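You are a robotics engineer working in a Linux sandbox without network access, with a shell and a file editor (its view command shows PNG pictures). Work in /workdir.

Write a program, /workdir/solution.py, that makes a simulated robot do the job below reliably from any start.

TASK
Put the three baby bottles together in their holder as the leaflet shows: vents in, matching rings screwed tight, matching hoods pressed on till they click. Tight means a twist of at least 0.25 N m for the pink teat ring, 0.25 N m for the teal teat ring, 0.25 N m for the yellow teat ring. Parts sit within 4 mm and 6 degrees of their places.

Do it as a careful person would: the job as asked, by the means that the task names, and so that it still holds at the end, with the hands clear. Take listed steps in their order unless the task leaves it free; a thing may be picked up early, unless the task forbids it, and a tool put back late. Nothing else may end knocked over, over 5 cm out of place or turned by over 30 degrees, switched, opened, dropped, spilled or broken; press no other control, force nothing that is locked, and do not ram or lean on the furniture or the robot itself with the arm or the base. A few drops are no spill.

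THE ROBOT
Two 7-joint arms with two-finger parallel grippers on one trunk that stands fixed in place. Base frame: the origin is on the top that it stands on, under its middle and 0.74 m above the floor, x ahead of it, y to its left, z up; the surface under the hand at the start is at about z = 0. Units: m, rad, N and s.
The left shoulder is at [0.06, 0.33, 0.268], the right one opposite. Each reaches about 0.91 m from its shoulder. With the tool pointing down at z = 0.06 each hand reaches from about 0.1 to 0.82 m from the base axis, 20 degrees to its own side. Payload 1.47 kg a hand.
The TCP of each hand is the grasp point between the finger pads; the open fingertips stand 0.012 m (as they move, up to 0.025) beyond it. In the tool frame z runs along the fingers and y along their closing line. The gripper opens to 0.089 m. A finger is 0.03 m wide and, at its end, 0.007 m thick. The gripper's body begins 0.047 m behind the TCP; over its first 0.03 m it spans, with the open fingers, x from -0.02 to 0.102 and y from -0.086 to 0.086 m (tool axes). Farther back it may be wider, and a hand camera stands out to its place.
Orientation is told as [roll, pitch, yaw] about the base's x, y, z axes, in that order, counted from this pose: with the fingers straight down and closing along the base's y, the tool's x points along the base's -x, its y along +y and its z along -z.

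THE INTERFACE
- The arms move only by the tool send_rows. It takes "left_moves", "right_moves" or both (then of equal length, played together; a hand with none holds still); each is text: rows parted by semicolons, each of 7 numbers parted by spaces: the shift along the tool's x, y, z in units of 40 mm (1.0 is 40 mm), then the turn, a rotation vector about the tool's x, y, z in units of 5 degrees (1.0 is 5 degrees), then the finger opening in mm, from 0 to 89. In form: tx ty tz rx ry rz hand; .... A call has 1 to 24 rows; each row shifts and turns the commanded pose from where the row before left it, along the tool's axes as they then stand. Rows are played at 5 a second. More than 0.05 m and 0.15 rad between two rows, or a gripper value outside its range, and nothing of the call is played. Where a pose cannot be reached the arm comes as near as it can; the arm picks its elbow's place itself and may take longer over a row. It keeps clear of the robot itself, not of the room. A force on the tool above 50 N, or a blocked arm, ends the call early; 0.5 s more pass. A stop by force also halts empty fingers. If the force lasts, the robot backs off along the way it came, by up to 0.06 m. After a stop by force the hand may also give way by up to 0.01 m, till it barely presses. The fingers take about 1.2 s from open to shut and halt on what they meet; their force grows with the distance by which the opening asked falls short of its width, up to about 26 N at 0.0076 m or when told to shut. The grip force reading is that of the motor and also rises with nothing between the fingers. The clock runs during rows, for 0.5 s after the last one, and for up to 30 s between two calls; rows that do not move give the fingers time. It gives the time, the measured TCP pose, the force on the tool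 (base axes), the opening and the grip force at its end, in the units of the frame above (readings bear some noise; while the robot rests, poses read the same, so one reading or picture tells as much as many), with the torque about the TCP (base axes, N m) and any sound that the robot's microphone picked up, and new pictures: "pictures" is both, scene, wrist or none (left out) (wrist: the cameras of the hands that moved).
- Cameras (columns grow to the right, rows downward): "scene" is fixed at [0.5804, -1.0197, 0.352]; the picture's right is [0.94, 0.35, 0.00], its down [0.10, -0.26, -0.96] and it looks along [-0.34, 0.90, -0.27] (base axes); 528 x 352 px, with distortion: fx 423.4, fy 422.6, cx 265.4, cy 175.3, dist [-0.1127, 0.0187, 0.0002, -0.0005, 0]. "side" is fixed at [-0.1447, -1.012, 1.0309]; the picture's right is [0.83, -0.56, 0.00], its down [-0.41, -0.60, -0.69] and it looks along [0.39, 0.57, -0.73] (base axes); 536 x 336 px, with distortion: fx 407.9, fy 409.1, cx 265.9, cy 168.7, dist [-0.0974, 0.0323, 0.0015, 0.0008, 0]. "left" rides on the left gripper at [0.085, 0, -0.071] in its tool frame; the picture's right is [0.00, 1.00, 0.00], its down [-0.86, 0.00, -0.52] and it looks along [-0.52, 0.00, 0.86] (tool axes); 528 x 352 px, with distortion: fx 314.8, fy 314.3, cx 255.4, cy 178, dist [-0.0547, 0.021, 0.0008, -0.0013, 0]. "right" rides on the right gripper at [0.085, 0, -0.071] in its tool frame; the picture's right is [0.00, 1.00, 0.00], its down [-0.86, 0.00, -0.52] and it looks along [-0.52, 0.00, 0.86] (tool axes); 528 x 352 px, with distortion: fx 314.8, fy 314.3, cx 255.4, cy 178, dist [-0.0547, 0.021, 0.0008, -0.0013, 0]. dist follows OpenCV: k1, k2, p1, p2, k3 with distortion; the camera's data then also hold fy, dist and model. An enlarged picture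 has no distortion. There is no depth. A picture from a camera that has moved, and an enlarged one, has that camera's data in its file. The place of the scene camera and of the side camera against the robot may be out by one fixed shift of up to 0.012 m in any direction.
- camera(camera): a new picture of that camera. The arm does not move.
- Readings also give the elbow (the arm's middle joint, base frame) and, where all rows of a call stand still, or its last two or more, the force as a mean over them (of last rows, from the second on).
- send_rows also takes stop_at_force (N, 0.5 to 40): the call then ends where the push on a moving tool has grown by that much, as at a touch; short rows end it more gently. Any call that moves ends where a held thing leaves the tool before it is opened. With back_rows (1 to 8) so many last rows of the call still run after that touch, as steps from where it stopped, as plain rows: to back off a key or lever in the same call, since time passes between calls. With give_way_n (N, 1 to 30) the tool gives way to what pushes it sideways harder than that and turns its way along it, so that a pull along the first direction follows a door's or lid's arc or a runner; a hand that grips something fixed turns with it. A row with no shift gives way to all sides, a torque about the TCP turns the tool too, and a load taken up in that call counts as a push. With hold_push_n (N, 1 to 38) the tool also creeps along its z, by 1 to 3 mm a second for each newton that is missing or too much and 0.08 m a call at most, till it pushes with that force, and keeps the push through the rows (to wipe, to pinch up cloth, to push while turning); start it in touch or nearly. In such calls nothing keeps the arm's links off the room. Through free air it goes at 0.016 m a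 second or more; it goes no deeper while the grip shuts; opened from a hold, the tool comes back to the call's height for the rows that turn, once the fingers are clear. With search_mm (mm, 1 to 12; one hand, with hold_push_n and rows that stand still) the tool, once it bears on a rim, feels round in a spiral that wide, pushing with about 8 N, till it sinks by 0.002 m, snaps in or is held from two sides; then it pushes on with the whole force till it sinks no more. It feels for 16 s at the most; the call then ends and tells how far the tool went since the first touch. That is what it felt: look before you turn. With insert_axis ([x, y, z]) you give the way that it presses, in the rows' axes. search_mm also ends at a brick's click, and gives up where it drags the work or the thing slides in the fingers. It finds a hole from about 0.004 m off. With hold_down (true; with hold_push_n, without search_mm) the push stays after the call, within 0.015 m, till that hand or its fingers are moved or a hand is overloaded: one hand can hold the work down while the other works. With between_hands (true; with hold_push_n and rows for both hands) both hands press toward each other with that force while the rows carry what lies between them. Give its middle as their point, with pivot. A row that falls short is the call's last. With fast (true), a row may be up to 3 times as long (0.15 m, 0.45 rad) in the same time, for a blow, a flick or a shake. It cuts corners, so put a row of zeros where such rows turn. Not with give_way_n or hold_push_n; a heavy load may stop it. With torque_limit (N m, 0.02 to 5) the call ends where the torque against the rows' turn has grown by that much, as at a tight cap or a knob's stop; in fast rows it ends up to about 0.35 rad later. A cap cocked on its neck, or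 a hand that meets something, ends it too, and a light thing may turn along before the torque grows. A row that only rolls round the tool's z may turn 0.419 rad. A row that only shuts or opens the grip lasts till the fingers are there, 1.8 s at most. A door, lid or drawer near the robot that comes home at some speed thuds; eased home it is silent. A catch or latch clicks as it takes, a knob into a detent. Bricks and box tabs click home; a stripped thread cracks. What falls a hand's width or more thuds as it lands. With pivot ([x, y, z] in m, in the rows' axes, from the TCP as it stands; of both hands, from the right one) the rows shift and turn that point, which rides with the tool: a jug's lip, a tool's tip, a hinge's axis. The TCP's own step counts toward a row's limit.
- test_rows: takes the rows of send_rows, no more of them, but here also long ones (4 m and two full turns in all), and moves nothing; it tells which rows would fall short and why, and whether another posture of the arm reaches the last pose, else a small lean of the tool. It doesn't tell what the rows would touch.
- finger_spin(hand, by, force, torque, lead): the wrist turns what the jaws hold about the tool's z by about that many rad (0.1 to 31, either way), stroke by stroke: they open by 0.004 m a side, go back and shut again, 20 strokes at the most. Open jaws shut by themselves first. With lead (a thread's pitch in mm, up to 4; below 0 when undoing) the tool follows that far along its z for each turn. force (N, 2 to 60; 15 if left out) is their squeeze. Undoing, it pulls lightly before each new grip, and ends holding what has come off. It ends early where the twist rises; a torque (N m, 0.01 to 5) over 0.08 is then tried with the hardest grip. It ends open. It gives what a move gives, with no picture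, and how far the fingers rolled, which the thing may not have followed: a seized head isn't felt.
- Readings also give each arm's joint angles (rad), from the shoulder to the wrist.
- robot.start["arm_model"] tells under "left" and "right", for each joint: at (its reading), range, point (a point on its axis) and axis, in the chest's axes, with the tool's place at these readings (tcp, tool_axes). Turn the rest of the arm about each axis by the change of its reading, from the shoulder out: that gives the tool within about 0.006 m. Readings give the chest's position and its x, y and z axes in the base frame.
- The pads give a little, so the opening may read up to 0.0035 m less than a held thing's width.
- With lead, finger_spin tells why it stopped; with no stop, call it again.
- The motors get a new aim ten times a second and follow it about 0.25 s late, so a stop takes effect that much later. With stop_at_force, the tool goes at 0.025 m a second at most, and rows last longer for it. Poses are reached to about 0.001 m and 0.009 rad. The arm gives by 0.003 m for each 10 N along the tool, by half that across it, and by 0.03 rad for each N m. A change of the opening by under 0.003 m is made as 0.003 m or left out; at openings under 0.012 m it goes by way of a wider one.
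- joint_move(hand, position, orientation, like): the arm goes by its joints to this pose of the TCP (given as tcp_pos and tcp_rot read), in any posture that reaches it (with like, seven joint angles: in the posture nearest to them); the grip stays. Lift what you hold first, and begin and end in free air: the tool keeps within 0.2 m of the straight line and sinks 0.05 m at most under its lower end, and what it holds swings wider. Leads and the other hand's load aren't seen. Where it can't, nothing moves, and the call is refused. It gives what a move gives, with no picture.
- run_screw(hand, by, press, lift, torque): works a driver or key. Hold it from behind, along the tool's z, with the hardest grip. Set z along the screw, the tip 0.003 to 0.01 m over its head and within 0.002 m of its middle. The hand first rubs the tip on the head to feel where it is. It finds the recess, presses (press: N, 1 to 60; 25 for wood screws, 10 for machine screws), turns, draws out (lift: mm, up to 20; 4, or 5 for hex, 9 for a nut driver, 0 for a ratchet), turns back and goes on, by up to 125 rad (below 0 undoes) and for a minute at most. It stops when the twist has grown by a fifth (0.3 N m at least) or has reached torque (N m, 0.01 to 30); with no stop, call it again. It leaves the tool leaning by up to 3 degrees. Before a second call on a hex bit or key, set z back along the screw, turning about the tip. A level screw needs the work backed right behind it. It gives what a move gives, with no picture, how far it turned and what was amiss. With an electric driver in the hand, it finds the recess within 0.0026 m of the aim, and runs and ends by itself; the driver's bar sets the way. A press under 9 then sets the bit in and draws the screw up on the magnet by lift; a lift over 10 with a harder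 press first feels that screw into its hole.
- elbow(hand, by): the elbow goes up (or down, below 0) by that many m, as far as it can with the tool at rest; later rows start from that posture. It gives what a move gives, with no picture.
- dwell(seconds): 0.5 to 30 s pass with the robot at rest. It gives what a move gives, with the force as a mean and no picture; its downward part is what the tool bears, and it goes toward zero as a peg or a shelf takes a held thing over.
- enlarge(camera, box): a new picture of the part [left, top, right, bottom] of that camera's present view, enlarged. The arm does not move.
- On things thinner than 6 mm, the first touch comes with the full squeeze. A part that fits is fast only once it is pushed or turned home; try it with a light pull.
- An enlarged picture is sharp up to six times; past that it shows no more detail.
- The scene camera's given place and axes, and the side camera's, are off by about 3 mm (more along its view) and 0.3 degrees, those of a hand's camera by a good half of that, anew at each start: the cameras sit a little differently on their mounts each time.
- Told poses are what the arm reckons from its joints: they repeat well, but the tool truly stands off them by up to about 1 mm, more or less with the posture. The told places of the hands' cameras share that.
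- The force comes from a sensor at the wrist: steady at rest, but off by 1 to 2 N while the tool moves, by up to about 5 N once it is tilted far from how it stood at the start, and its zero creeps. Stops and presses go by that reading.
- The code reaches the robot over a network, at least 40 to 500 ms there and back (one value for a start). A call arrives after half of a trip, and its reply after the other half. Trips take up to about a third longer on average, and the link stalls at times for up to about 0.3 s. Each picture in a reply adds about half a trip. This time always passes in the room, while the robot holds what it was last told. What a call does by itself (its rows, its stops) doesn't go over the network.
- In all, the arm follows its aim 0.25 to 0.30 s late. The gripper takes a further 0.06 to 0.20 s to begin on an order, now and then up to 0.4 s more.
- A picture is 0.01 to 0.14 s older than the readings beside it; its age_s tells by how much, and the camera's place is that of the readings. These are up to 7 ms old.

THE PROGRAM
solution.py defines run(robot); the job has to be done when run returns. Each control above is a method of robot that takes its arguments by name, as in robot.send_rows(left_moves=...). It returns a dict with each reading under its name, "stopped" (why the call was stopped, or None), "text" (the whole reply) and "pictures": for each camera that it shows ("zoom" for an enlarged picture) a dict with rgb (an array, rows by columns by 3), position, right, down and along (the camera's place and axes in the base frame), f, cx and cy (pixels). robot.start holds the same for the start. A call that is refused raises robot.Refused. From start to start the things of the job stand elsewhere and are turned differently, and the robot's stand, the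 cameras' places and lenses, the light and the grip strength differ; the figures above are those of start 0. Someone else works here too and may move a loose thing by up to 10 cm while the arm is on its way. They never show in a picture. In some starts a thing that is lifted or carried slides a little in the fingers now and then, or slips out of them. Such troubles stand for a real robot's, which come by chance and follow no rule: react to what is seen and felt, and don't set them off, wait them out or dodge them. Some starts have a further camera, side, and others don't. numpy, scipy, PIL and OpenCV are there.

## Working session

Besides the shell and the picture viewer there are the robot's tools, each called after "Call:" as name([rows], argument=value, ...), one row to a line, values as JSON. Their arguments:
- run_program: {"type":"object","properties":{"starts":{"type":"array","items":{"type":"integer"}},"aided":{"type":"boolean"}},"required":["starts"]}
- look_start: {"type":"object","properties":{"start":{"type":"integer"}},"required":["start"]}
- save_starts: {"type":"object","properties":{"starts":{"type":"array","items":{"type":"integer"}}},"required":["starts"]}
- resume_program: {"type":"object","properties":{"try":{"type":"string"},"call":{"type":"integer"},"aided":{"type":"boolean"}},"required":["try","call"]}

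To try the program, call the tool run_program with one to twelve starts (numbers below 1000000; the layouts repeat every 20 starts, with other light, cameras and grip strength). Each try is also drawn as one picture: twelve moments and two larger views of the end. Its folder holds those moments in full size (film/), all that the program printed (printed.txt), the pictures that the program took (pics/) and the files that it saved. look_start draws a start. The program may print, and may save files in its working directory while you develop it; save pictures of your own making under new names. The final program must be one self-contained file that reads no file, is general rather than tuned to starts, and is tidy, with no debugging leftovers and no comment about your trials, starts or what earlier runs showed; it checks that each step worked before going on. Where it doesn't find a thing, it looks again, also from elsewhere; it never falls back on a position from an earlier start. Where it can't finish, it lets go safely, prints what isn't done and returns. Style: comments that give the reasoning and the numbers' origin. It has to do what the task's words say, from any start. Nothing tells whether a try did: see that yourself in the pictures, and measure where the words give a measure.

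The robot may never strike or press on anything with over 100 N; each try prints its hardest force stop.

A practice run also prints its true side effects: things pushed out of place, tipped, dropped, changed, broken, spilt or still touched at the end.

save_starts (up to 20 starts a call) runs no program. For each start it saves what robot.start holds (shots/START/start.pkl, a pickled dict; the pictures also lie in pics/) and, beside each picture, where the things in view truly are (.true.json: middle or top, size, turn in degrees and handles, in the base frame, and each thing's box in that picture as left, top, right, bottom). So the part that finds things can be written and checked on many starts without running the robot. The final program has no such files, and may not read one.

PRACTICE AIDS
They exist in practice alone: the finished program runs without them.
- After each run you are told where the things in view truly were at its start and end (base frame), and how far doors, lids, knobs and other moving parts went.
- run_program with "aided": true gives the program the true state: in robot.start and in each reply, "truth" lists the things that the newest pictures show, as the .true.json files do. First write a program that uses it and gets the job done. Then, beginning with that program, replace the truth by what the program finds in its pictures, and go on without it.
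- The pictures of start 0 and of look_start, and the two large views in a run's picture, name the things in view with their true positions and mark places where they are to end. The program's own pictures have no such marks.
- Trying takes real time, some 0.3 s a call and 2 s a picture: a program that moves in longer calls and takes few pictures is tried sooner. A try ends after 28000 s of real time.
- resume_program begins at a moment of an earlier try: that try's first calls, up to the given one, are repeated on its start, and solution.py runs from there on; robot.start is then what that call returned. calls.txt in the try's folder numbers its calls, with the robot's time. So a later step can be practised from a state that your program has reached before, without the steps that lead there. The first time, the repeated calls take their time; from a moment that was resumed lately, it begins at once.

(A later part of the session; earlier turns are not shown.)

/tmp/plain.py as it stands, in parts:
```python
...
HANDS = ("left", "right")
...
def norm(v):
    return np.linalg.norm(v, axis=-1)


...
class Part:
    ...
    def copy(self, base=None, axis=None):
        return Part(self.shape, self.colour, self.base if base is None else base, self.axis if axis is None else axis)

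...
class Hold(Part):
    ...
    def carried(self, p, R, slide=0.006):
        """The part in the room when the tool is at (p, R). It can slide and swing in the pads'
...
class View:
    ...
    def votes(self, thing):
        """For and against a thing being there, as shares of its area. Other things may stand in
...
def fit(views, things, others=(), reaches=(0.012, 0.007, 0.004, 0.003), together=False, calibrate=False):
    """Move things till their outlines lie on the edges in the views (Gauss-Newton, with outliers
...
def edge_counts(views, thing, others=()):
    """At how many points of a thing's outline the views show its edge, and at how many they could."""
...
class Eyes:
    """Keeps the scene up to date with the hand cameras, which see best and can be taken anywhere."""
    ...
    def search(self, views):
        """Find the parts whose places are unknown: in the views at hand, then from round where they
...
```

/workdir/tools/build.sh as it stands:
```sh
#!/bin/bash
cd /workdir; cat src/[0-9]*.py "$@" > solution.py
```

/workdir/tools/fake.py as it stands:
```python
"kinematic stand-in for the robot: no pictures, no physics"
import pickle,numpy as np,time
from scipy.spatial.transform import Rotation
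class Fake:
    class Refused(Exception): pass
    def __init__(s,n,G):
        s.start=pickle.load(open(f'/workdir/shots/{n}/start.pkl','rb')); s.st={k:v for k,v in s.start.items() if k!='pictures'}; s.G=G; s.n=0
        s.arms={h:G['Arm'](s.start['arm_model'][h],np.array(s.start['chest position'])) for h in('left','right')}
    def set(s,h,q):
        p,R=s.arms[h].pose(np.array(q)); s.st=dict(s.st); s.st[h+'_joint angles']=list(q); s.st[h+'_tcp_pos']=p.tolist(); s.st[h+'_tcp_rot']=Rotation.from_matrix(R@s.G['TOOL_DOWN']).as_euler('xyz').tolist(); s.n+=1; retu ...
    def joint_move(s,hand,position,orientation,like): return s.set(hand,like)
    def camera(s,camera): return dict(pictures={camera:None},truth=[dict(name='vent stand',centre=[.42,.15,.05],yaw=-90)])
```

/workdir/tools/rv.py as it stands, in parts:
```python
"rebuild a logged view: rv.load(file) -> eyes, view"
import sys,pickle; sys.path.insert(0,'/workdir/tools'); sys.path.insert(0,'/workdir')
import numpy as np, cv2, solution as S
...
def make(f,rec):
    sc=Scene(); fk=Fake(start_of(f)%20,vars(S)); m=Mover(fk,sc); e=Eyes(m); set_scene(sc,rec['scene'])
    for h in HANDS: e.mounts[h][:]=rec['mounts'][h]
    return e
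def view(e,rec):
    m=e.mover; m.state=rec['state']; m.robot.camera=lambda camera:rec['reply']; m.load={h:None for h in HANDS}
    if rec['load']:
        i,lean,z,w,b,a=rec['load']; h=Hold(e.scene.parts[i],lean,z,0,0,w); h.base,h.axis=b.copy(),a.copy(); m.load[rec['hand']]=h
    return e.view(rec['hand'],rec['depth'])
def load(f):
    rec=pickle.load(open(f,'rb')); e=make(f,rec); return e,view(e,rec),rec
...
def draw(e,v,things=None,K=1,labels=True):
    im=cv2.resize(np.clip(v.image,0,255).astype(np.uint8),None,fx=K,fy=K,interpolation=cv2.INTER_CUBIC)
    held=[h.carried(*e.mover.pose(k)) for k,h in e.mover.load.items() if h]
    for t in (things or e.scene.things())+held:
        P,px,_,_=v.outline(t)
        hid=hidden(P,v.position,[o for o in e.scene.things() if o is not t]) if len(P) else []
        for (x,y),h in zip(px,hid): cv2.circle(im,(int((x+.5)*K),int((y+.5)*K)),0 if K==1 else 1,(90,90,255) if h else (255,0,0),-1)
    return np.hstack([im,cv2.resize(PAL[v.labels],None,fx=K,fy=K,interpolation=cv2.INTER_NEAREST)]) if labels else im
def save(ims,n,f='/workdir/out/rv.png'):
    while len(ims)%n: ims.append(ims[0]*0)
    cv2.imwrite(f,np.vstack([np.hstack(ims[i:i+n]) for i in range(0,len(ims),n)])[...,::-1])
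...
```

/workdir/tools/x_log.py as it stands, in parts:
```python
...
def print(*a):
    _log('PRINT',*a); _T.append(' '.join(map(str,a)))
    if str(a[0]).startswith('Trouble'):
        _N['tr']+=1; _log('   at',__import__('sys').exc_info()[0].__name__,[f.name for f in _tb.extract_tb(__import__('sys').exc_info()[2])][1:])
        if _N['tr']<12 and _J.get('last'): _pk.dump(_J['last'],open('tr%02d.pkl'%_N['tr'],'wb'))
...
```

```bash
cd /workdir && grep -v "    rows" runs/031_start14/log.txt | sed -n 1,110p | cut -c1-200
```

```text
   0.0     0 #0 survey
  59.5    12 #25   surveyed 11 unseen [] {'pink': 0, 'teal': 0, 'yellow': 0} ['yellow', 'teal', 'pink']
  59.5    12 #25   err [-0.7 -0.3] dyaw -0.1 ['[-0.6 -0.2  0.2] tilt 0/0', '[ 0.5 -0.4 -0. ] tilt 0/0', '[-1.3 -0.4  0. ] tilt 0/0', '[ 0.2 -0.5 -0.1] tilt 80/79', '[-0.2 -0.3  0.7] tilt 81/80', '[-0.
  59.5    13 #25 pick left pink bottle lean -15 cost 0.2 at [0.2673 0.3388 0.0851] 
  64.7    14 #27 approach left pink bottle lean -15 cost 0.2 at [0.2673 0.3388 0.0851]
  65.5    14 #29    look 1 pink bottle moved [-0.6 -0.5  0. ] ev 0.74/0.97 edge 109/114 err [-1.2 -0.7  0.2] tilt 0/0
  66.8    14 #31    look 2 pink bottle moved [0.1 0.1 0. ] ev 0.75/0.97 edge 128/132 err [-1.1 -0.6  0.3] tilt 0/0
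  74.9    14 #35 put left pink bottle lean -15 cost 0.1 at [0.3316 0.1808 0.0929] pink
  77.6    14 #38    load pink bottle moved [ 0.2  0.4 -0.3] 0.3 deg sup 0.86 err [-0.3  0.3  0.4] tilt 1/0
  77.6    14 #38    look 3 holder moved [0. 0. 0.] ev 0.22/0.91 edge 39/39 err [-0.7 -0.3] dyaw -0.1
  79.6    14 #40    load pink bottle moved [-0.2  0.1  0.4] 0.1 deg sup 0.86 err [-1.  -0.4  0.1] tilt 0/0
  79.6    14 #40    look 4 holder moved [0. 0. 0.] ev 0.13/0.85 edge 39/39 err [-0.7 -0.3] dyaw -0.1
  86.7    14 #46    look 5 pink bottle moved [-0.1  0.   0. ] ev 0.60/0.88 edge 56/70 err [-1.1 -0.3  0. ] tilt 0/0
  86.7    14 #46 pick left teal bottle lean 0 cost 0.4 at [0.2365 0.4836 0.0851] 
  90.3    14 #48 approach left teal bottle lean 0 cost 0.4 at [0.2365 0.4836 0.0851]
  91.2    14 #50    look 6 teal bottle moved [-0.6 -0.9  0.1] ev 0.60/0.94 edge 85/90 err [-0.1 -1.3  0.1] tilt 0/0
  92.5    15 #52    look 7 teal bottle moved [0.  0.3 0.1] ev 0.58/0.90 edge 104/109 err [-0.1 -1.1  0.1] tilt 0/0
 100.6    15 #56 put left teal bottle lean 0 cost 0.1 at [0.3313 0.0957 0.0931] teal
 105.6    15 #60    load teal bottle moved [-0.3  0.3  0.2] 0.1 deg sup 0.83 err [-0.8  0.5 -0. ] tilt 0/0
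 105.6    15 #60    look 8 holder moved [-0.6 -0.3  0. ] ev 0.58/0.91 edge 80/79 err [-1.2 -0.6] dyaw -0.5
 107.5    15 #62    load teal bottle moved [-0.2 -0.   0.4] 0.1 deg sup 0.84 err [-1.2  0.2 -0.8] tilt 0/0
 107.5    15 #62    look 9 holder moved [ 0.3 -0.3  0. ] ev 0.49/0.95 edge 79/79 err [-0.9 -0.9] dyaw -0.6
 114.8    15 #68    look 10 teal bottle moved [-0.2  0.5  0. ] ev 0.29/0.54 edge 43/57 err [-1.1  0.6  0. ] tilt 0/0
 114.8    15 #68 pick left yellow bottle lean 0 cost 0.0 at [0.4817 0.2206 0.0852] 
 118.6    15 #70 approach left yellow bottle lean 0 cost 0.0 at [0.4817 0.2206 0.0852]
 120.2    16 #72    look 11 yellow bottle moved [-0.5  0.9  0.1] ev 0.60/0.97 edge 85/92 err [-1.8  0.4  0.1] tilt 0/0
 121.4    16 #74    look 12 yellow bottle moved [ 0.4 -0.3  0.1] ev 0.61/0.97 edge 103/108 err [-1.4  0.2  0.2] tilt 0/0
 129.6    16 #78 put left yellow bottle lean 0 cost 0.0 at [0.3316 0.0091 0.0931] yellow
 133.7    16 #81    load yellow bottle moved [0.  0.3 0.1] 0.2 deg sup 0.87 err [-1.2  0.8 -0.5] tilt 0/0
 133.7    16 #81    look 13 holder moved [0.2 0.  0. ] ev 0.52/0.78 edge 92/92 err [-0.7 -0.9] dyaw -0.2
 135.6    16 #83    load yellow bottle moved [-0.1 -0.   0.2] 0.1 deg sup 0.86 err [-0.7  1.   0.3] tilt 0/0
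 135.6    16 #83    look 14 holder moved [0.3 0.3 0. ] ev 0.38/0.90 edge 91/90 err [-0.4 -0.6] dyaw -0.2
 143.5    16 #90    look 15 yellow bottle moved [-0.4  0.4  0. ] ev 0.50/0.89 edge 42/57 err [-1.6  0.8  0. ] tilt 0/0
 143.5    18 #90 pick right blue vent lean 72 cost 0.5 at [0.1889 0.1584 0.0353] 
 157.9    18 #95 approach right blue vent lean 72 cost 0.5 at [0.1889 0.1584 0.0353]
 159.5    18 #97    look 16 blue vent moved [ 0.8  0.5 -0.1] ev 0.95/0.98 edge 91/91 err [ 0.9  0.1 -0.2] tilt 79/79
 161.2    18 #99    look 17 blue vent moved [-0.1  0.2  0.1] ev 0.92/0.94 edge 111/111 err [ 0.8  0.2 -0.1] tilt 79/79
 169.5    18 #103 put right blue vent lean 72 cost 1.8 at [0.342  0.1749 0.1508] pink
 177.4    18 #110    load blue vent moved [-0.6  0.6  0.9] 0.6 deg sup 0.60 err [-0.2  1.  -0.3] tilt 1/1
 177.4    18 #110    look 18 pink bottle moved [0. 0. 0.] ev 0.00/0.00 edge 0/0 err [-1.1 -0.3  0. ] tilt 0/0
 178.7    18 #112    load blue vent moved [-5.9  0.1  6.8] 37.4 deg sup 0.70 err [-28.7  17.1   1.7] tilt 37/0
 178.7    18 #112    look 19 pink bottle moved [0. 0. 0.] ev 0.00/0.00 edge 0/0 err [-1.1 -0.3  0. ] tilt 0/0
 178.7    18 #112 PRINT Trouble: the blue vent is a little off.
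 178.7    18 #112    at Replan ['step', 'deliver', 'g', 'put', 'corrected']
 180.0    19 #113 put right blue vent lean 72 cost 0.5 at [0.337  0.1792 0.1566] pink
 182.6    19 #116    load blue vent moved [-0.5  0.2  0.3] 0.2 deg sup 0.69 err [-26.1   8.  -19.5] tilt 0/37
 182.6    19 #116    look 20 pink bottle moved [0. 0. 0.] ev 0.02/0.55 edge 10/21 err [-1.1 -0.3  0. ] tilt 0/0
 184.1    19 #118    load blue vent moved [-0.1 -0.   0. ] 0.4 deg sup 0.69 err [-26.    8.1 -19.3] tilt 0/37
 184.1    19 #118    look 21 pink bottle moved [0. 0. 0.] ev 0.03/0.63 edge 8/25 err [-1.1 -0.3  0. ] tilt 0/0
 189.9    19 #120 PRINT Trouble: the blue vent does not go down.
 189.9    19 #120    at Replan ['step', 'deliver', 'g', 'put']
 191.8    19 #121 put right blue vent lean 72 cost 0.7 at [0.3369 0.179  0.1566] pink
 193.7    19 #124    load blue vent moved [-0.2 -0.   0.1] 0.3 deg sup 0.69 err [-26.1   7.1 -20.2] tilt 0/37
 193.7    19 #124    look 22 pink bottle moved [0. 0. 0.] ev 0.05/0.70 edge 4/20 err [-0.1 -0.3  0. ] tilt 0/0
 195.0    19 #126    load blue vent moved [-0.  -0.   0.1] 0.4 deg sup 0.67 err [-25.7   8.2 -19.6] tilt 0/37
 195.0    19 #126    look 23 pink bottle moved [0. 0. 0.] ev 0.03/0.61 edge 7/24 err [-0.1 -0.3  0. ] tilt 0/0
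 200.8    19 #128 PRINT Trouble: the blue vent does not go down.
 200.8    19 #128    at Replan ['step', 'deliver', 'g', 'put']
 202.7    20 #129 put right blue vent lean 72 cost 1.3 at [0.3386 0.0948 0.1565] teal
 205.0    20 #132    load blue vent moved [-0.4 -0.   0.2] 0.1 deg sup 0.63 err [-27.8   0.7 -20.8] tilt 0/37
 205.0    20 #132    look 24 teal bottle moved [0. 0. 0.] ev 0.00/0.00 edge 0/19 err [-1.1  0.6  0. ] tilt 0/0
 206.4    20 #134    load blue vent moved [-0.2  0.   0.2] 0.1 deg sup 0.62 err [-27.3   0.7 -20.1] tilt 0/37
 206.4    20 #134    look 25 teal bottle moved [0. 0. 0.] ev 0.00/0.00 edge 3/21 err [-1.1  0.6  0. ] tilt 0/0
 212.2    20 #136 PRINT Trouble: the blue vent does not go down.
 212.2    20 #136    at Replan ['step', 'deliver', 'g', 'put']
 214.0    20 #137 put right blue vent lean 72 cost 1.2 at [0.3386 0.0948 0.1565] teal
 216.0    20 #140    load blue vent moved [-0.1 -0.   0.1] 0.2 deg sup 0.65 err [-27.5   0.5 -20.8] tilt 0/38
 216.0    20 #140    look 26 teal bottle moved [0. 0. 0.] ev 0.00/0.00 edge 0/18 err [-0.1  0.6  0. ] tilt 0/0
 217.4    20 #142    load blue vent moved [-0.1 -0.   0.2] 0.3 deg sup 0.64 err [-26.9   0.5 -21.6] tilt 0/38
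 217.4    20 #142    look 27 teal bottle moved [0. 0. 0.] ev 0.00/0.00 edge 0/22 err [-0.1  0.6  0. ] tilt 0/0
 223.3    20 #144 PRINT Trouble: the blue vent does not go down.
 223.3    20 #144    at Replan ['step', 'deliver', 'g', 'put']
 225.1    20 #145 put right blue vent lean 72 cost 1.5 at [0.3386 0.0949 0.1565] teal
 227.1    21 #148    load blue vent moved [-0.1  0.   0. ] 0.3 deg sup 0.64 err [-28.2   0.9 -21.1] tilt 0/38
 227.1    21 #148    look 28 teal bottle moved [0. 0. 0.] ev 0.00/0.00 edge 0/18 err [-0.1  0.6  0. ] tilt 0/0
 228.4    21 #150    load blue vent moved [-0.1  0.1  0.2] 0.3 deg sup 0.61 err [-28.6   1.3 -21.7] tilt 0/38
 228.4    21 #150    look 29 teal bottle moved [0. 0. 0.] ev 0.00/0.00 edge 0/22 err [-0.1  0.6  0. ] tilt 0/0
 234.3    21 #152 PRINT Trouble: the blue vent does not go down.
 234.3    21 #152    at Replan ['step', 'deliver', 'g', 'put']
 236.1    21 #153 put right blue vent lean 72 cost 0.7 at [0.3396 0.0071 0.1565] yellow
 238.5    21 #156    load blue vent moved [-0.2 -0.   0.2] 0.3 deg sup 0.65 err [-27.    7.8 -22.1] tilt 0/38
 238.5    21 #156    look 30 yellow bottle moved [0. 0. 0.] ev 0.00/0.17 edge 1/17 err [-1.6  0.8  0. ] tilt 0/0
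 240.0    21 #158    load blue vent moved [-0.  0. -0.] 0.3 deg sup 0.63 err [-26.2   7.6 -22.3] tilt 0/39
 240.0    21 #158    look 31 yellow bottle moved [0. 0. 0.] ev 0.02/0.45 edge 7/23 err [-1.6  0.8  0. ] tilt 0/0
 245.9    21 #160 PRINT Trouble: the blue vent does not go down.
 245.9    21 #160    at Replan ['step', 'deliver', 'g', 'put']
 247.7    21 #161 put right blue vent lean 72 cost 1.3 at [0.3396 0.0071 0.1565] yellow
 249.9    22 #164    load blue vent moved [-0.3  0.   0.3] 0.3 deg sup 0.61 err [-27.2   7.8 -22.4] tilt 0/39
 249.9    22 #164    look 32 yellow bottle moved [0. 0. 0.] ev 0.00/0.00 edge 0/17 err [ 0.4 -0.2  0. ] tilt 0/0
 251.2    22 #166    load blue vent moved [-0.2  0.1  0.3] 0.3 deg sup 0.61 err [-26.4   8.2 -23. ] tilt 0/40
 251.2    22 #166    look 33 yellow bottle moved [0. 0. 0.] ev 0.00/0.00 edge 0/24 err [ 0.4 -0.2  0. ] tilt 0/0
 257.1    22 #168 PRINT Trouble: the blue vent does not go down.
 257.1    22 #168    at Replan ['step', 'deliver', 'g', 'put']
 259.0    22 #169 put right blue vent lean 72 cost 1.5 at [0.3395 0.007  0.1565] yellow
 260.9    22 #172    load blue vent moved [-0.4  0.   0.4] 0.3 deg sup 0.58 err [-27.7   8.9 -24. ] tilt 0/40
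 260.9    22 #172    look 34 yellow bottle moved [0. 0. 0.] ev 0.00/0.00 edge 0/18 err [ 0.4 -0.2  0. ] tilt 0/0
 262.3    22 #174    load blue vent moved [-0.2 -0.   0.2] 0.2 deg sup 0.63 err [-27.8   8.3 -24.4] tilt 0/41
 262.3    22 #174    look 35 yellow bottle moved [0. 0. 0.] ev 0.00/0.00 edge 0/23 err [ 0.4 -0.2  0. ] tilt 0/0
 268.2    22 #176 PRINT Trouble: the blue vent does not go down.
 268.2    22 #176    at Replan ['step', 'deliver', 'g', 'put']
 268.2    22 #177 Traceback (most recent call last):
  File "solution.py", line 2151, in run
    try: job.work(); job.finish()
         ~~~~~~~~^^
  File "solution.py", line 1759, in work
    self.withdraw()
    ~~~~~~~~~~~~~^^
  File "solution.py", line 1893, in withdraw
    if corner[2] < mover.pose(hand)[0][2] - 0.002 or not mover.rows(hand, corner):
                                                         ~~~~~~~~~~^^^^^^^^^^^^^^
```

```bash
cd /workdir && cat > /tmp/st.py <<'E'
import re,glob,numpy as np
for f in sorted(glob.glob('runs/0[23][0-9]_start*/log.txt')):
    lean=None
    for l in open(f):
        m=re.search(r'put .* lean (-?\d+)',l)
        if m: lean=m.group(1)
        m=re.search(r'load (.*) moved \[(.*?)\] ([\d.]+) deg sup ([\d.]+) err (.*)',l)
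        if m:
            v=np.array(m.group(2).split(),float)
            if np.linalg.norm(v)>2.2 or float(m.group(3))>2.5 or float(m.group(4))<0.45: print(f[5:16],'lean',lean,l.strip()[22:150])
E
python3 /tmp/st.py | head -70; grep -h "put .*vent" runs/03*_start*/log.txt | sed 's/.*lean \(-\?[0-9]*\) .*/\1/' | sort -n | uniq -c
```

```text
024_start0/ lean -60 ad blue vent moved [-1.  -0.   3.5] 1.6 deg sup 0.24 err [-2.5 -0.9  1.5] tilt 1/1
024_start0/ lean -87 ad blue vent moved [-1.9  0.2  1.4] 1.2 deg sup 0.91 err [2.5 1.  0.4] tilt 80/78
024_start0/ lean -87 ad blue vent moved [-1.3 -0.1  2.3] 1.7 deg sup 0.91 err [ 1.3 -0.  -0.8] tilt 81/80
024_start0/ lean -72 ad blue vent moved [-0.9  0.1  2.9] 1.4 deg sup 0.92 err [-3.8 -1.7  2. ] tilt 2/2
024_start0/ lean -72 ad blue vent moved [-0.3  0.1  0.7] 0.6 deg sup 0.17 err [-4.1 -2.5  1.6] tilt 1/0
024_start0/ lean -72 ad blue vent moved [-2.1  0.5  3.4] 2.2 deg sup 0.89 err [-0.6 -0.7  1.2] tilt 2/1
024_start0/ lean -72 ad blue vent moved [-0.6 -0.2  0.5] 0.0 deg sup 0.24 err [-1.7 -0.8  2.4] tilt 0/4
024_start1/ lean -40 ad blue vent moved [-2.1  0.4  0.9] 1.2 deg sup 0.79 err [-2.   1.2 -0.7] tilt 1/1
024_start1/ lean -40 ad blue vent moved [-7.5 -0.  18.8] 25.7 deg sup 0.34 err [-26.1  32.6  -5.6] tilt 26/2
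024_start1/ lean -40 ad blue vent moved [  5.    0.  -13.2] 27.2 deg sup 0.91 err [ 4.9 -3.4 -5.8] tilt 103/100
024_start1/ lean -40 ad blue vent moved [-2.2 -0.   0.4] 2.6 deg sup 0.73 err [ -2.4  -0.2 -11.5] tilt 82/78
024_start1/ lean -50 ad blue vent moved [-0.3  0.   0.9] 1.2 deg sup 0.26 err [-1.8  0.5 -0. ] tilt 1/0
024_start1/ lean -60 ad blue vent moved [-0.4 -0.1 -0.1] 0.1 deg sup 0.08 err [ 0.6 -0.1  1.7] tilt 0/2
024_start1/ lean 135 ad blue vent moved [-0.1 -0.3  0.2] 0.1 deg sup 0.39 err [0.1 0.2 0.2] tilt 79/79
024_start1/ lean 135 ad blue vent moved [-0.2  0.   0.1] 0.3 deg sup 0.33 err [-0.1 -0.4 -0.4] tilt 79/79
024_start1/ lean -72 ad blue vent moved [-1.8  0.1  3.4] 2.6 deg sup 0.92 err [ 0.3  1.2 -1.8] tilt 81/79
024_start1/ lean -40 ad blue vent moved [-2.   0.4  1.5] 1.8 deg sup 0.91 err [-1.8 -0.2  0.2] tilt 2/1
024_start1/ lean -40 ad blue vent moved [-0.2  0.   0.2] 0.2 deg sup 0.20 err [-3.1 -0.8 -0. ] tilt 0/1
024_start10 lean -30 ad blue vent moved [-0.4  0.   0.3] 0.5 deg sup 0.19 err [-0.2 -0.7  2.7] tilt 0/0
024_start10 lean -87 ad blue vent moved [-1.7  0.2  1.9] 1.0 deg sup 0.83 err [1.8 0.3 0.8] tilt 1/0
024_start10 lean -87 ad blue vent moved [ 0. -0.  0.] 0.0 deg sup 0.00 err [3.8 0.2 3.2] tilt 0/1
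024_start10 lean 72 ad blue vent moved [-4.5  0.   4.9] 6.9 deg sup 0.81 err [-8.   2.7 -5.6] tilt 7/2
024_start13 lean -30 ad blue vent moved [-0.4 -0.   0.2] 0.4 deg sup 0.19 err [ 0.8 -0.5  2.6] tilt 0/0
024_start13 lean -50 ad blue vent moved [-1.1  0.3  1. ] 0.2 deg sup 0.23 err [-3.4 -2.8  0.5] tilt 0/2
024_start13 lean 135 ad blue vent moved [-0.2 -0.  -0.5] 0.3 deg sup 0.36 err [ 0.4 -0.  -3.2] tilt 79/79
024_start13 lean -87 ad blue vent moved [0.4 0.  1.8] 1.4 deg sup 0.06 err [-0.9  1.1  1.8] tilt 1/1
024_start15 lean -40 ad blue vent moved [-3.  -0.   2.8] 3.7 deg sup 0.88 err [0.8 0.2 2. ] tilt 4/1
024_start19 lean -40 ad blue vent moved [-2.5  0.   2.6] 2.2 deg sup 0.95 err [-0.3  1.2 -0.5] tilt 2/1
024_start19 lean -40 ad blue vent moved [-0.6  0.   0.4] 0.3 deg sup 0.32 err [-1.3  1.4  0.7] tilt 0/2
024_start19 lean -60 ad blue vent moved [-1.4 -0.2  1.8] 0.3 deg sup 0.90 err [-2.  -1.5  0.8] tilt 0/1
024_start19 lean -60 ad blue vent moved [-0.8  0.1  1. ] 0.4 deg sup 0.19 err [-4.  -2.7  1.1] tilt 0/0
024_start19 lean -60 ad blue vent moved [-1.6  0.1  1.6] 0.3 deg sup 0.91 err [-3.3 -0.9  0.5] tilt 0/1
024_start19 lean -60 ad blue vent moved [-1.1  0.1  1.4] 0.7 deg sup 0.24 err [-4.2 -2.   1.2] tilt 1/1
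024_start2/ lean -60 ad blue vent moved [-1.7 -0.1  2.4] 0.9 deg sup 0.92 err [-2.1 -0.4  0.5] tilt 1/0
024_start2/ lean -60 ad blue vent moved [-0.9 -0.2  1.2] 1.0 deg sup 0.21 err [-4.1 -1.3  1.1] tilt 1/1
024_start2/ lean -72 ad blue vent moved [-2.   0.   2.7] 1.3 deg sup 0.89 err [-1.2 -1.8  1.3] tilt 1/1
024_start2/ lean -72 ad blue vent moved [-0.6 -0.   0.7] 0.6 deg sup 0.13 err [-2.4 -2.8  2.7] tilt 1/1
024_start2/ lean -50 ad blue vent moved [-1.2 -0.1  2. ] 1.2 deg sup 0.90 err [ 1.1 -3.4  0.6] tilt 1/0
024_start2/ lean -50 ad blue vent moved [-1.1  0.   1.5] 0.4 deg sup 0.22 err [ 1.5 -4.5  0.8] tilt 0/2
024_start3/ lean -72 ad blue vent moved [-1.  -0.   2.6] 1.1 deg sup 0.89 err [-2.1 -1.2  2.3] tilt 1/1
024_start3/ lean -72 ad blue vent moved [-0.5  0.1  1.3] 0.8 deg sup 0.17 err [-2.4 -1.7  2.6] tilt 1/2
024_start3/ lean -60 ad blue vent moved [-1.  -0.1  1.9] 1.5 deg sup 0.22 err [-3.7 -1.   1.2] tilt 2/0
024_start3/ lean -87 ad blue vent moved [-2.   0.1  2.6] 1.4 deg sup 0.87 err [ 2.3 -1.2  1.4] tilt 1/0
024_start3/ lean -87 ad blue vent moved [0.  0.  0.1] 0.1 deg sup 0.08 err [ 2.3 -1.8  1.9] tilt 0/1
024_start4/ lean 60 ad teal bottle moved [0. 0. 0.] 0.0 deg sup 0.00 err [-0.7  1.9 -0. ] tilt 0/0
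024_start4/ lean 60 ad teal bottle moved [-0.  0.  0.] 0.0 deg sup 0.00 err [-0.6  1.4  0.2] tilt 0/0
024_start4/ lean -60 ad blue vent moved [-1.3 -0.   1.7] 1.2 deg sup 0.19 err [-3.1 -2.7  1. ] tilt 1/0
024_start4/ lean -50 ad blue vent moved [-1.5  0.1  1.6] 0.6 deg sup 0.26 err [-2.1  1.6  0.4] tilt 1/0
024_start4/ lean -60 ad blue vent moved [ 0.8 -0.2  1.1] 0.0 deg sup 0.16 err [-0.2  2.8  2. ] tilt 0/3
024_start5/ lean -40 ad blue vent moved [-8.   0.1 20.2] 27.1 deg sup 0.34 err [-20.7 -38.4  -5.1] tilt 27/1
024_start5/ lean -40 ad blue vent moved [  5.   -0.1 -13.7] 28.8 deg sup 0.88 err [-2.5 -5.6 -5.9] tilt 29/26
024_start5/ lean -40 ad blue vent moved [ 0.1 -0.  -0.1] 0.1 deg sup 0.29 err [-3.  -7.1 -2.2] tilt 0/4
024_start5/ lean -50 ad blue vent moved [-1.2  0.4  1.3] 0.5 deg sup 0.28 err [-3.3 -4.4 -0.8] tilt 0/1
024_start5/ lean -50 ad blue vent moved [-1.   0.1  0.9] 0.1 deg sup 0.26 err [-4.3 -1.1  0.8] tilt 0/1
024_start9/ lean -60 ad blue vent moved [ 0.1 -0.1  2. ] 0.2 deg sup 0.21 err [-0.7  0.6 -0.6] tilt 0/1
024_start9/ lean -60 ad blue vent moved [ 0.3 -0.1  2.4] 36.4 deg sup 0.26 err [-19.5 -20.8   9. ] tilt 36/1
024_start9/ lean -60 ad blue vent moved [-3.1  0.   4.6] 38.6 deg sup 0.94 err [-2.2  3.6 -2.1] tilt 38/37
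024_start9/ lean -60 ad blue vent moved [-0.9  0.1  1.2] 1.3 deg sup 0.23 err [-4.2 -0.8  0.6] tilt 1/2
024_start9/ lean -60 ad blue vent moved [-0.5  0.2  2.2] 0.6 deg sup 0.17 err [-1.4 -1.3 -0.3] tilt 1/2
024_start9/ lean -72 ad blue vent moved [-2.   0.   2.9] 1.6 deg sup 0.90 err [-1.7 -1.4  1.6] tilt 2/0
024_start9/ lean -72 ad blue vent moved [-0.5  0.1  0.6] 0.4 deg sup 0.19 err [-2.9 -2.3  2.7] tilt 0/2
024_start9/ lean -72 ad blue vent moved [-1.9  0.3  2.7] 1.3 deg sup 0.89 err [-1.3 -0.9  1. ] tilt 1/0
024_start9/ lean -72 ad blue vent moved [-0.7  0.   0.7] 0.5 deg sup 0.17 err [-2.8 -1.5  1.7] tilt 1/2
024_start9/ lean -72 ad blue vent moved [-1.7  0.2  2.5] 1.3 deg sup 0.88 err [ 0.8  0.6 -0.9] tilt 1/1
024_start9/ lean -72 ad blue vent moved [-1.5  0.2  2.5] 1.3 deg sup 0.91 err [-0.1 -0.2  0.9] tilt 1/2
024_start9/ lean -72 ad blue vent moved [-0.6 -0.1  0.8] 0.5 deg sup 0.20 err [-0.6 -1.   0.8] tilt 0/3
030_start0/ lean -87 ad blue vent moved [-1.7  0.3  2.1] 1.6 deg sup 0.91 err [2.3 0.5 0. ] tilt 81/78
030_start0/ lean -30 ad teal hood moved [-0.7 -0.1  0.5] 2.6 deg sup 0.47 err [-0.1  0.7  0.8] tilt 3/0
030_start12 lean -40 ad blue vent moved [-2.2  0.2  1.8] 1.6 deg sup 0.94 err [-1.2  1.   1.1] tilt 2/1
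030_start12 lean -15 ad blue vent moved [-2.3  0.3  1.8] 1.7 deg sup 0.86 err [-0.   0.7 -0.2] tilt 2/0
      1 -110
      3 -87
      9 -72
     16 -60
     11 -50
      9 -40
      1 -30
      2 -15
     12 72
      2 135Exception ignored on flushing sys.stdout:
BrokenPipeError: [Errno 32] Broken pipe
```

```bash
cd /workdir && cat > /tmp/a.py <<'E'
import sys; sys.path.insert(0,'/workdir/tools')
from rv import *
ims=[]
for n in (18,19):
    f='runs/031_start14/v%03d.pkl'%n; rec=pickle.load(open(f,'rb')); e=make(f,rec)
    keep=Eyes.measure_load
    got={}
    def ml(view,hold,p,R):
        b=hold.carried(p,R,slide=0.001); print('nominal',edge_counts([view],b),view.votes(b)); fit([view],[b],reaches=(0.003,0.002,0.0015)); print('fit',edge_counts([view],b),view.votes(b))
        got['lab']=view.labels.copy(); got['b']=b
        r=keep(view,hold,p,R); print('res',edge_counts([view],r),view.votes(r)); got['r']=r
        return r
    Eyes.measure_load=staticmethod(ml)
    v=view(e,rec); Eyes.measure_load=staticmethod(keep); v.labels=got['lab']; e.mover.load={h:None for h in HANDS}
    im=draw(e,v,[got['b']],K=2); W=v.size[0]*2
    im2=draw(e,v,[got['r']],K=2,labels=False)
    ims.append(np.hstack([im[150:650,260:760],im2[150:650,260:760],im[150:650,W+260:W+760]]))
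save(ims,1)
E
tools/build.sh && python3 /tmp/a.py
```

```text
nominal (np.int64(60), np.int64(83)) [0.7513 0.0456]
fit (np.int64(62), np.int64(83)) [0.7607 0.0342]
res (np.int64(62), np.int64(83)) [0.7607 0.0342]
nominal (np.int64(56), np.int64(85)) [0.756  0.0371]
fit (np.int64(52), np.int64(86)) [0.7621 0.0285]
res (np.int64(66), np.int64(74)) [0.9138 0.0179]
```

View /workdir/out/rv.png

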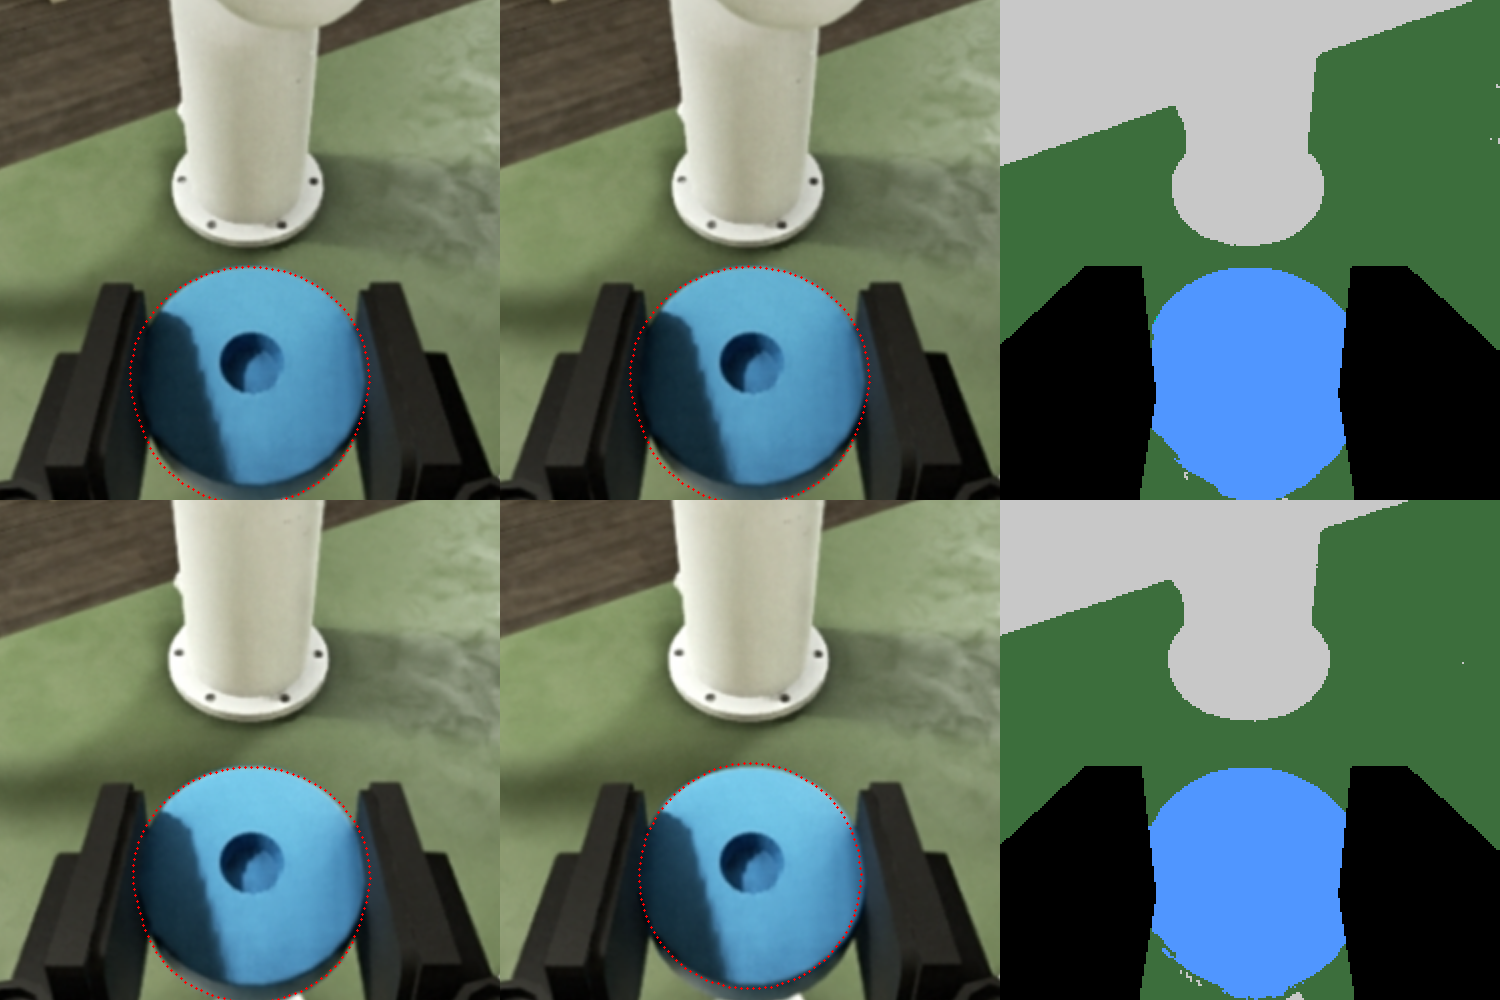

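```bash
cd /workdir && sed -i 's/0\[23\]\[0-9\]_start/03[0-9]_start/' /tmp/st.py && python3 /tmp/st.py | grep -v "start14" | head -60
```

```text
030_start0/ lean -87 ad blue vent moved [-1.7  0.3  2.1] 1.6 deg sup 0.91 err [2.3 0.5 0. ] tilt 81/78
030_start0/ lean -30 ad teal hood moved [-0.7 -0.1  0.5] 2.6 deg sup 0.47 err [-0.1  0.7  0.8] tilt 3/0
030_start12 lean -40 ad blue vent moved [-2.2  0.2  1.8] 1.6 deg sup 0.94 err [-1.2  1.   1.1] tilt 2/1
030_start12 lean -15 ad blue vent moved [-2.3  0.3  1.8] 1.7 deg sup 0.86 err [-0.   0.7 -0.2] tilt 2/0
030_start12 lean -60 ad blue vent moved [-8.6  0.4  5.5] 2.7 deg sup 0.91 err [-2.2  2.6  1.4] tilt 3/8
030_start3/ lean -72 ad blue vent moved [-2.4  0.1  3.4] 2.0 deg sup 0.86 err [-1.4 -1.6  1.6] tilt 2/1
030_start3/ lean -87 ad blue vent moved [-2.1 -0.2  2.7] 1.6 deg sup 0.86 err [ 1.5 -0.2  1.8] tilt 2/1
030_start3/ lean 0 ad pink hood moved [-0.5  0.4  3.7] 14.2 deg sup 0.75 err [ 0.3 -1.4 -3.3] tilt 14/0
030_start3/ lean 0 ad pink hood moved [ 1.5 -0.  -0.3] 2.2 deg sup 0.34 err [ 1.9 -4.4 -2.6] tilt 2/14
030_start6/ lean -60 ad blue vent moved [-1.4  0.3  2. ] 0.3 deg sup 0.88 err [-0.9 -2.7  1. ] tilt 1/1
030_start6/ lean 0 ad pink hood moved [-2.   0.5  5.2] 11.1 deg sup 0.77 err [ 0.4 -0.6 -4.1] tilt 11/0
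030_start6/ lean 0 ad pink hood moved [ 1.2 -0.1  0.5] 1.5 deg sup 0.33 err [ 2.6  0.8 -4.8] tilt 2/12
030_start6/ lean 0 ad yellow hood moved [-0.1  0.5  0.2] 1.1 deg sup 0.42 err [1.5 0.2 0.1] tilt 1/1
030_start7/ lean -50 ad blue vent moved [-1.4  0.2  1.7] 1.0 deg sup 0.96 err [-3.5  1.4  1.2] tilt 1/0
030_start7/ lean -40 ad blue vent moved [-2.4  0.3  0.3] 1.3 deg sup 0.76 err [-0.4  0.7  2. ] tilt 1/1
030_start7/ lean 0 ad pink hood moved [-2.3  0.1  4.9] 11.3 deg sup 0.79 err [ 0.1 -0.3 -3.6] tilt 11/0
030_start7/ lean 0 ad pink hood moved [ 1.3 -0.  -1. ] 2.1 deg sup 0.42 err [ 1.1 -0.8 -3.1] tilt 2/11
030_start9/ lean -15 ad pink hood moved [-4.   0.3  6.9] 11.5 deg sup 0.77 err [-1.4 -2.7 -4.8] tilt 12/0
030_start9/ lean -15 ad pink hood moved [ 3.1  0.  -4.7] 7.8 deg sup 0.61 err [ 0.2 -0.5 -0.8] tilt 8/11
030_start9/ lean 0 ad teal hood moved [-0.7  0.2  4. ] 15.7 deg sup 0.79 err [ 1.2  1.7 -3.9] tilt 16/0
030_start9/ lean 0 ad yellow hood moved [-3.2  0.4  6.6] 8.5 deg sup 0.72 err [-0.9  1.  -4.9] tilt 9/0
030_start9/ lean 0 ad yellow hood moved [1.3 0.  1. ] 1.3 deg sup 0.31 err [ 0.3 -1.1 -5.8] tilt 1/8
031_start1/ lean 135 ad blue vent moved [-0.3 -0.   0.5] 0.3 deg sup 0.37 err [ 0.9 -0.1 -1.4] tilt 79/80
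031_start1/ lean 135 ad blue vent moved [-0.3  0.   0.2] 0.4 deg sup 0.33 err [ 1.1 -0.2 -0.8] tilt 79/80
031_start1/ lean -40 ad blue vent moved [-2.3  0.1  1.9] 1.6 deg sup 0.91 err [-1.5  0.1  0. ] tilt 1/0
031_start11 lean -40 ad blue vent moved [-2.2  0.3  2. ] 1.9 deg sup 0.82 err [-0.   1.6 -0. ] tilt 2/1
031_start13 lean 135 ad blue vent moved [-0.3 -0.  -0.6] 0.3 deg sup 0.36 err [ 0.1  0.2 -2.4] tilt 79/79
031_start13 lean 135 ad blue vent moved [-0.1  0.   0.1] 0.2 deg sup 0.36 err [ 1.3 -0.4 -3.1] tilt 79/79
031_start13 lean -72 ad blue vent moved [-2.   0.1  3.1] 2.1 deg sup 0.88 err [-0.3 -0.1  1.5] tilt 2/0
031_start13 lean -72 ad blue vent moved [-1.5  0.1  1.8] 0.9 deg sup 0.88 err [-1.9 -1.3  2.2] tilt 1/2
031_start15 lean -30 d teal bottle moved [ 4.  -0.   4.5] 3.4 deg sup 0.86 err [-0.7 -0.8  0.1] tilt 3/3
031_start15 lean -40 ad blue vent moved [-2.5 -0.   2.6] 2.5 deg sup 0.92 err [-0.4  0.   1.5] tilt 2/1
031_start17 lean -15  pink bottle moved [2.5 0.5 3.6] 0.2 deg sup 0.80 err [-0.4 -0.2 -0.9] tilt 0/0
031_start17 lean -87 ad blue vent moved [-1.8  0.4  2.5] 1.7 deg sup 0.91 err [2.  1.4 3.6] tilt 2/0
031_start18 lean -72 ad blue vent moved [-1.6  0.2  2.9] 2.0 deg sup 0.88 err [-0.3 -0.8  0.1] tilt 2/0
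031_start18 lean -40 ad blue vent moved [-3.   0.6  1.6] 2.0 deg sup 0.89 err [-1.   0.6  0.6] tilt 2/1
031_start2/ lean -60 ad blue vent moved [-1.7 -0.   2.6] 1.0 deg sup 0.92 err [-2.5 -1.3  0.7] tilt 1/1
031_start2/ lean -72 ad blue vent moved [-1.9 -0.   3.1] 1.5 deg sup 0.88 err [-1.  -1.8  1.9] tilt 2/0
031_start2/ lean -60 ad blue vent moved [-1.7  0.3  2.3] 0.5 deg sup 0.93 err [-0.3 -1.1  0.2] tilt 1/0
031_start2/ lean -60 ad blue vent moved [-1.6  0.2  2. ] 0.6 deg sup 0.90 err [-1.8 -3.5  1.2] tilt 1/0
031_start4/ lean 0  pink bottle moved [0.6 0.2 6.5] 0.4 deg sup 0.86 err [0.4 0.4 1. ] tilt 1/1
031_start4/ lean -60 ad blue vent moved [-1.5  0.1  1.8] 0.1 deg sup 0.86 err [-0.2 -2.1  0.6] tilt 0/1
031_start4/ lean 72 ad blue vent moved [-0.6  0.2 -0. ] 0.3 deg sup 0.39 err [-0.6  0.7 -0. ] tilt 0/0
031_start4/ lean 72 ad blue vent moved [-0.3  0.1  0.3] 0.2 deg sup 0.34 err [-0.5  0.5 -1.2] tilt 0/0
031_start5/ lean -60 ad blue vent moved [-1.7 -0.1  2.1] 1.0 deg sup 0.93 err [-2.  -0.6  0.4] tilt 1/1
031_start5/ lean -72 ad blue vent moved [-1.7 -0.3  2.9] 1.6 deg sup 0.89 err [-2.1  0.2  1.3] tilt 2/0
031_start8/ lean -40 ad blue vent moved [-1.4 -0.   1.7] 1.4 deg sup 0.92 err [-1.9 -1.4 -0.2] tilt 1/0
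031_start8/ lean -60 ad blue vent moved [-1.4  0.1  1.8] 0.3 deg sup 0.89 err [-2.2 -0.6 -0.2] tilt 0/1
031_start8/ lean -60 ad blue vent moved [-1.9  0.   1.7] 0.5 deg sup 0.91 err [-3.4 -1.7  0.4] tilt 1/0
```

```bash
cd /workdir && grep -H "PRINT Trouble" runs/03*_start*/log.txt | grep -v start14 | sed 's/runs\///; s/\/log.txt//' | cut -c1-150
```

```text
030_start12: 227.8    16 #136 PRINT Trouble: the teal bottle is not in its place.
030_start12: 391.3    32 #221 PRINT Trouble: the blue vent is a little off.
030_start12: 586.3    40 #336 PRINT Trouble: the teal teat ring is not where it was.
030_start12: 881.6    49 #508 PRINT Trouble: the left arm was stopped: stopped (left hand): the held thing left the tool; the commanded pose is now th
030_start12: 881.6    49 #508 PRINT Trouble: the yellow teat ring has slipped out.
030_start3: 843.1    45 #511 PRINT Trouble: the pink hood is a little off.
030_start6: 819.1    41 #479 PRINT Trouble: the pink hood is a little off.
030_start7: 274.5    19 #179 PRINT Trouble: the pink teat ring is not where it was.
030_start7: 492.6    28 #307 PRINT Trouble: the teal teat ring has slipped out.
030_start7: 872.2    47 #529 PRINT Trouble: the pink hood is a little off.
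030_start9: 819.5    49 #479 PRINT Trouble: the pink hood is a little off.
030_start9: 824.4    50 #485 PRINT Trouble: the pink hood is a little off.
030_start9: 883.4    53 #533 PRINT Trouble: the teal hood is a little off.
030_start9: 953.6    56 #586 PRINT Trouble: the yellow hood is a little off.
031_start1: 149.4    12 #72 PRINT Trouble: the teal bottle has slipped out.
031_start1: 291.9    19 #168 PRINT Trouble: something has been moved.
031_start1: 988.4    48 #608 PRINT Trouble: the right arm was stopped: stopped (right hand): the held thing left the tool; the commanded pose is now t
031_start1: 988.4    48 #608 PRINT Trouble: the teal hood has slipped out.
031_start1:1058.6    53 #642 PRINT Trouble: the fingers have missed the teal hood.
031_start1:1134.9    58 #680 PRINT Trouble: the fingers have missed the teal hood.
031_start1:1193.4    62 #710 PRINT Trouble: the teal hood is a little off.
031_start1:1205.9    63 #718 PRINT Trouble: the teal hood is a little off.
031_start1:1283.7    79 #771 PRINT Trouble: the right hand was stopped: stopped in row 3 (right hand): the force on the tool changed by as much as was
031_start10: 605.8    46 #339 PRINT Trouble: the pink teat ring is not where it was.
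031_start11:1250.1    45 #772 PRINT Trouble: the pink hood has slipped out.
031_start11:1379.6    51 #850 PRINT Trouble: the teal hood has slipped out.
031_start15: 306.7    24 #192 PRINT Trouble: the blue vent is a little off.
031_start15: 529.9    48 #306 PRINT Trouble: the blue vent can't be reached.
031_start15: 588.3    59 #328 PRINT Trouble: the blue vent can't be reached.
031_start15: 646.2    69 #350 PRINT Trouble: the blue vent can't be reached.
031_start15: 889.4    86 #478 PRINT Trouble: the teal teat ring is not where it was.
031_start4: 295.0    32 #150 PRINT Trouble: the blue vent is not where it was.
031_start4: 618.7    52 #310 PRINT Trouble: the teal teat ring has slipped out.
031_start4: 908.1    62 #459 PRINT Trouble: the yellow teat ring can't be reached.
031_start4: 957.4    67 #481 PRINT Trouble: the yellow teat ring can't be reached.
031_start4:1016.6    72 #503 PRINT Trouble: the yellow teat ring can't be reached.
031_start4:1075.9    75 #525 PRINT Trouble: the yellow teat ring can't be reached.
031_start4:1133.2    79 #547 PRINT Trouble: the yellow teat ring can't be reached.
031_start4:1191.7    84 #569 PRINT Trouble: the yellow teat ring can't be reached.
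031_start4:1251.6    88 #591 PRINT Trouble: the yellow teat ring can't be reached.
```

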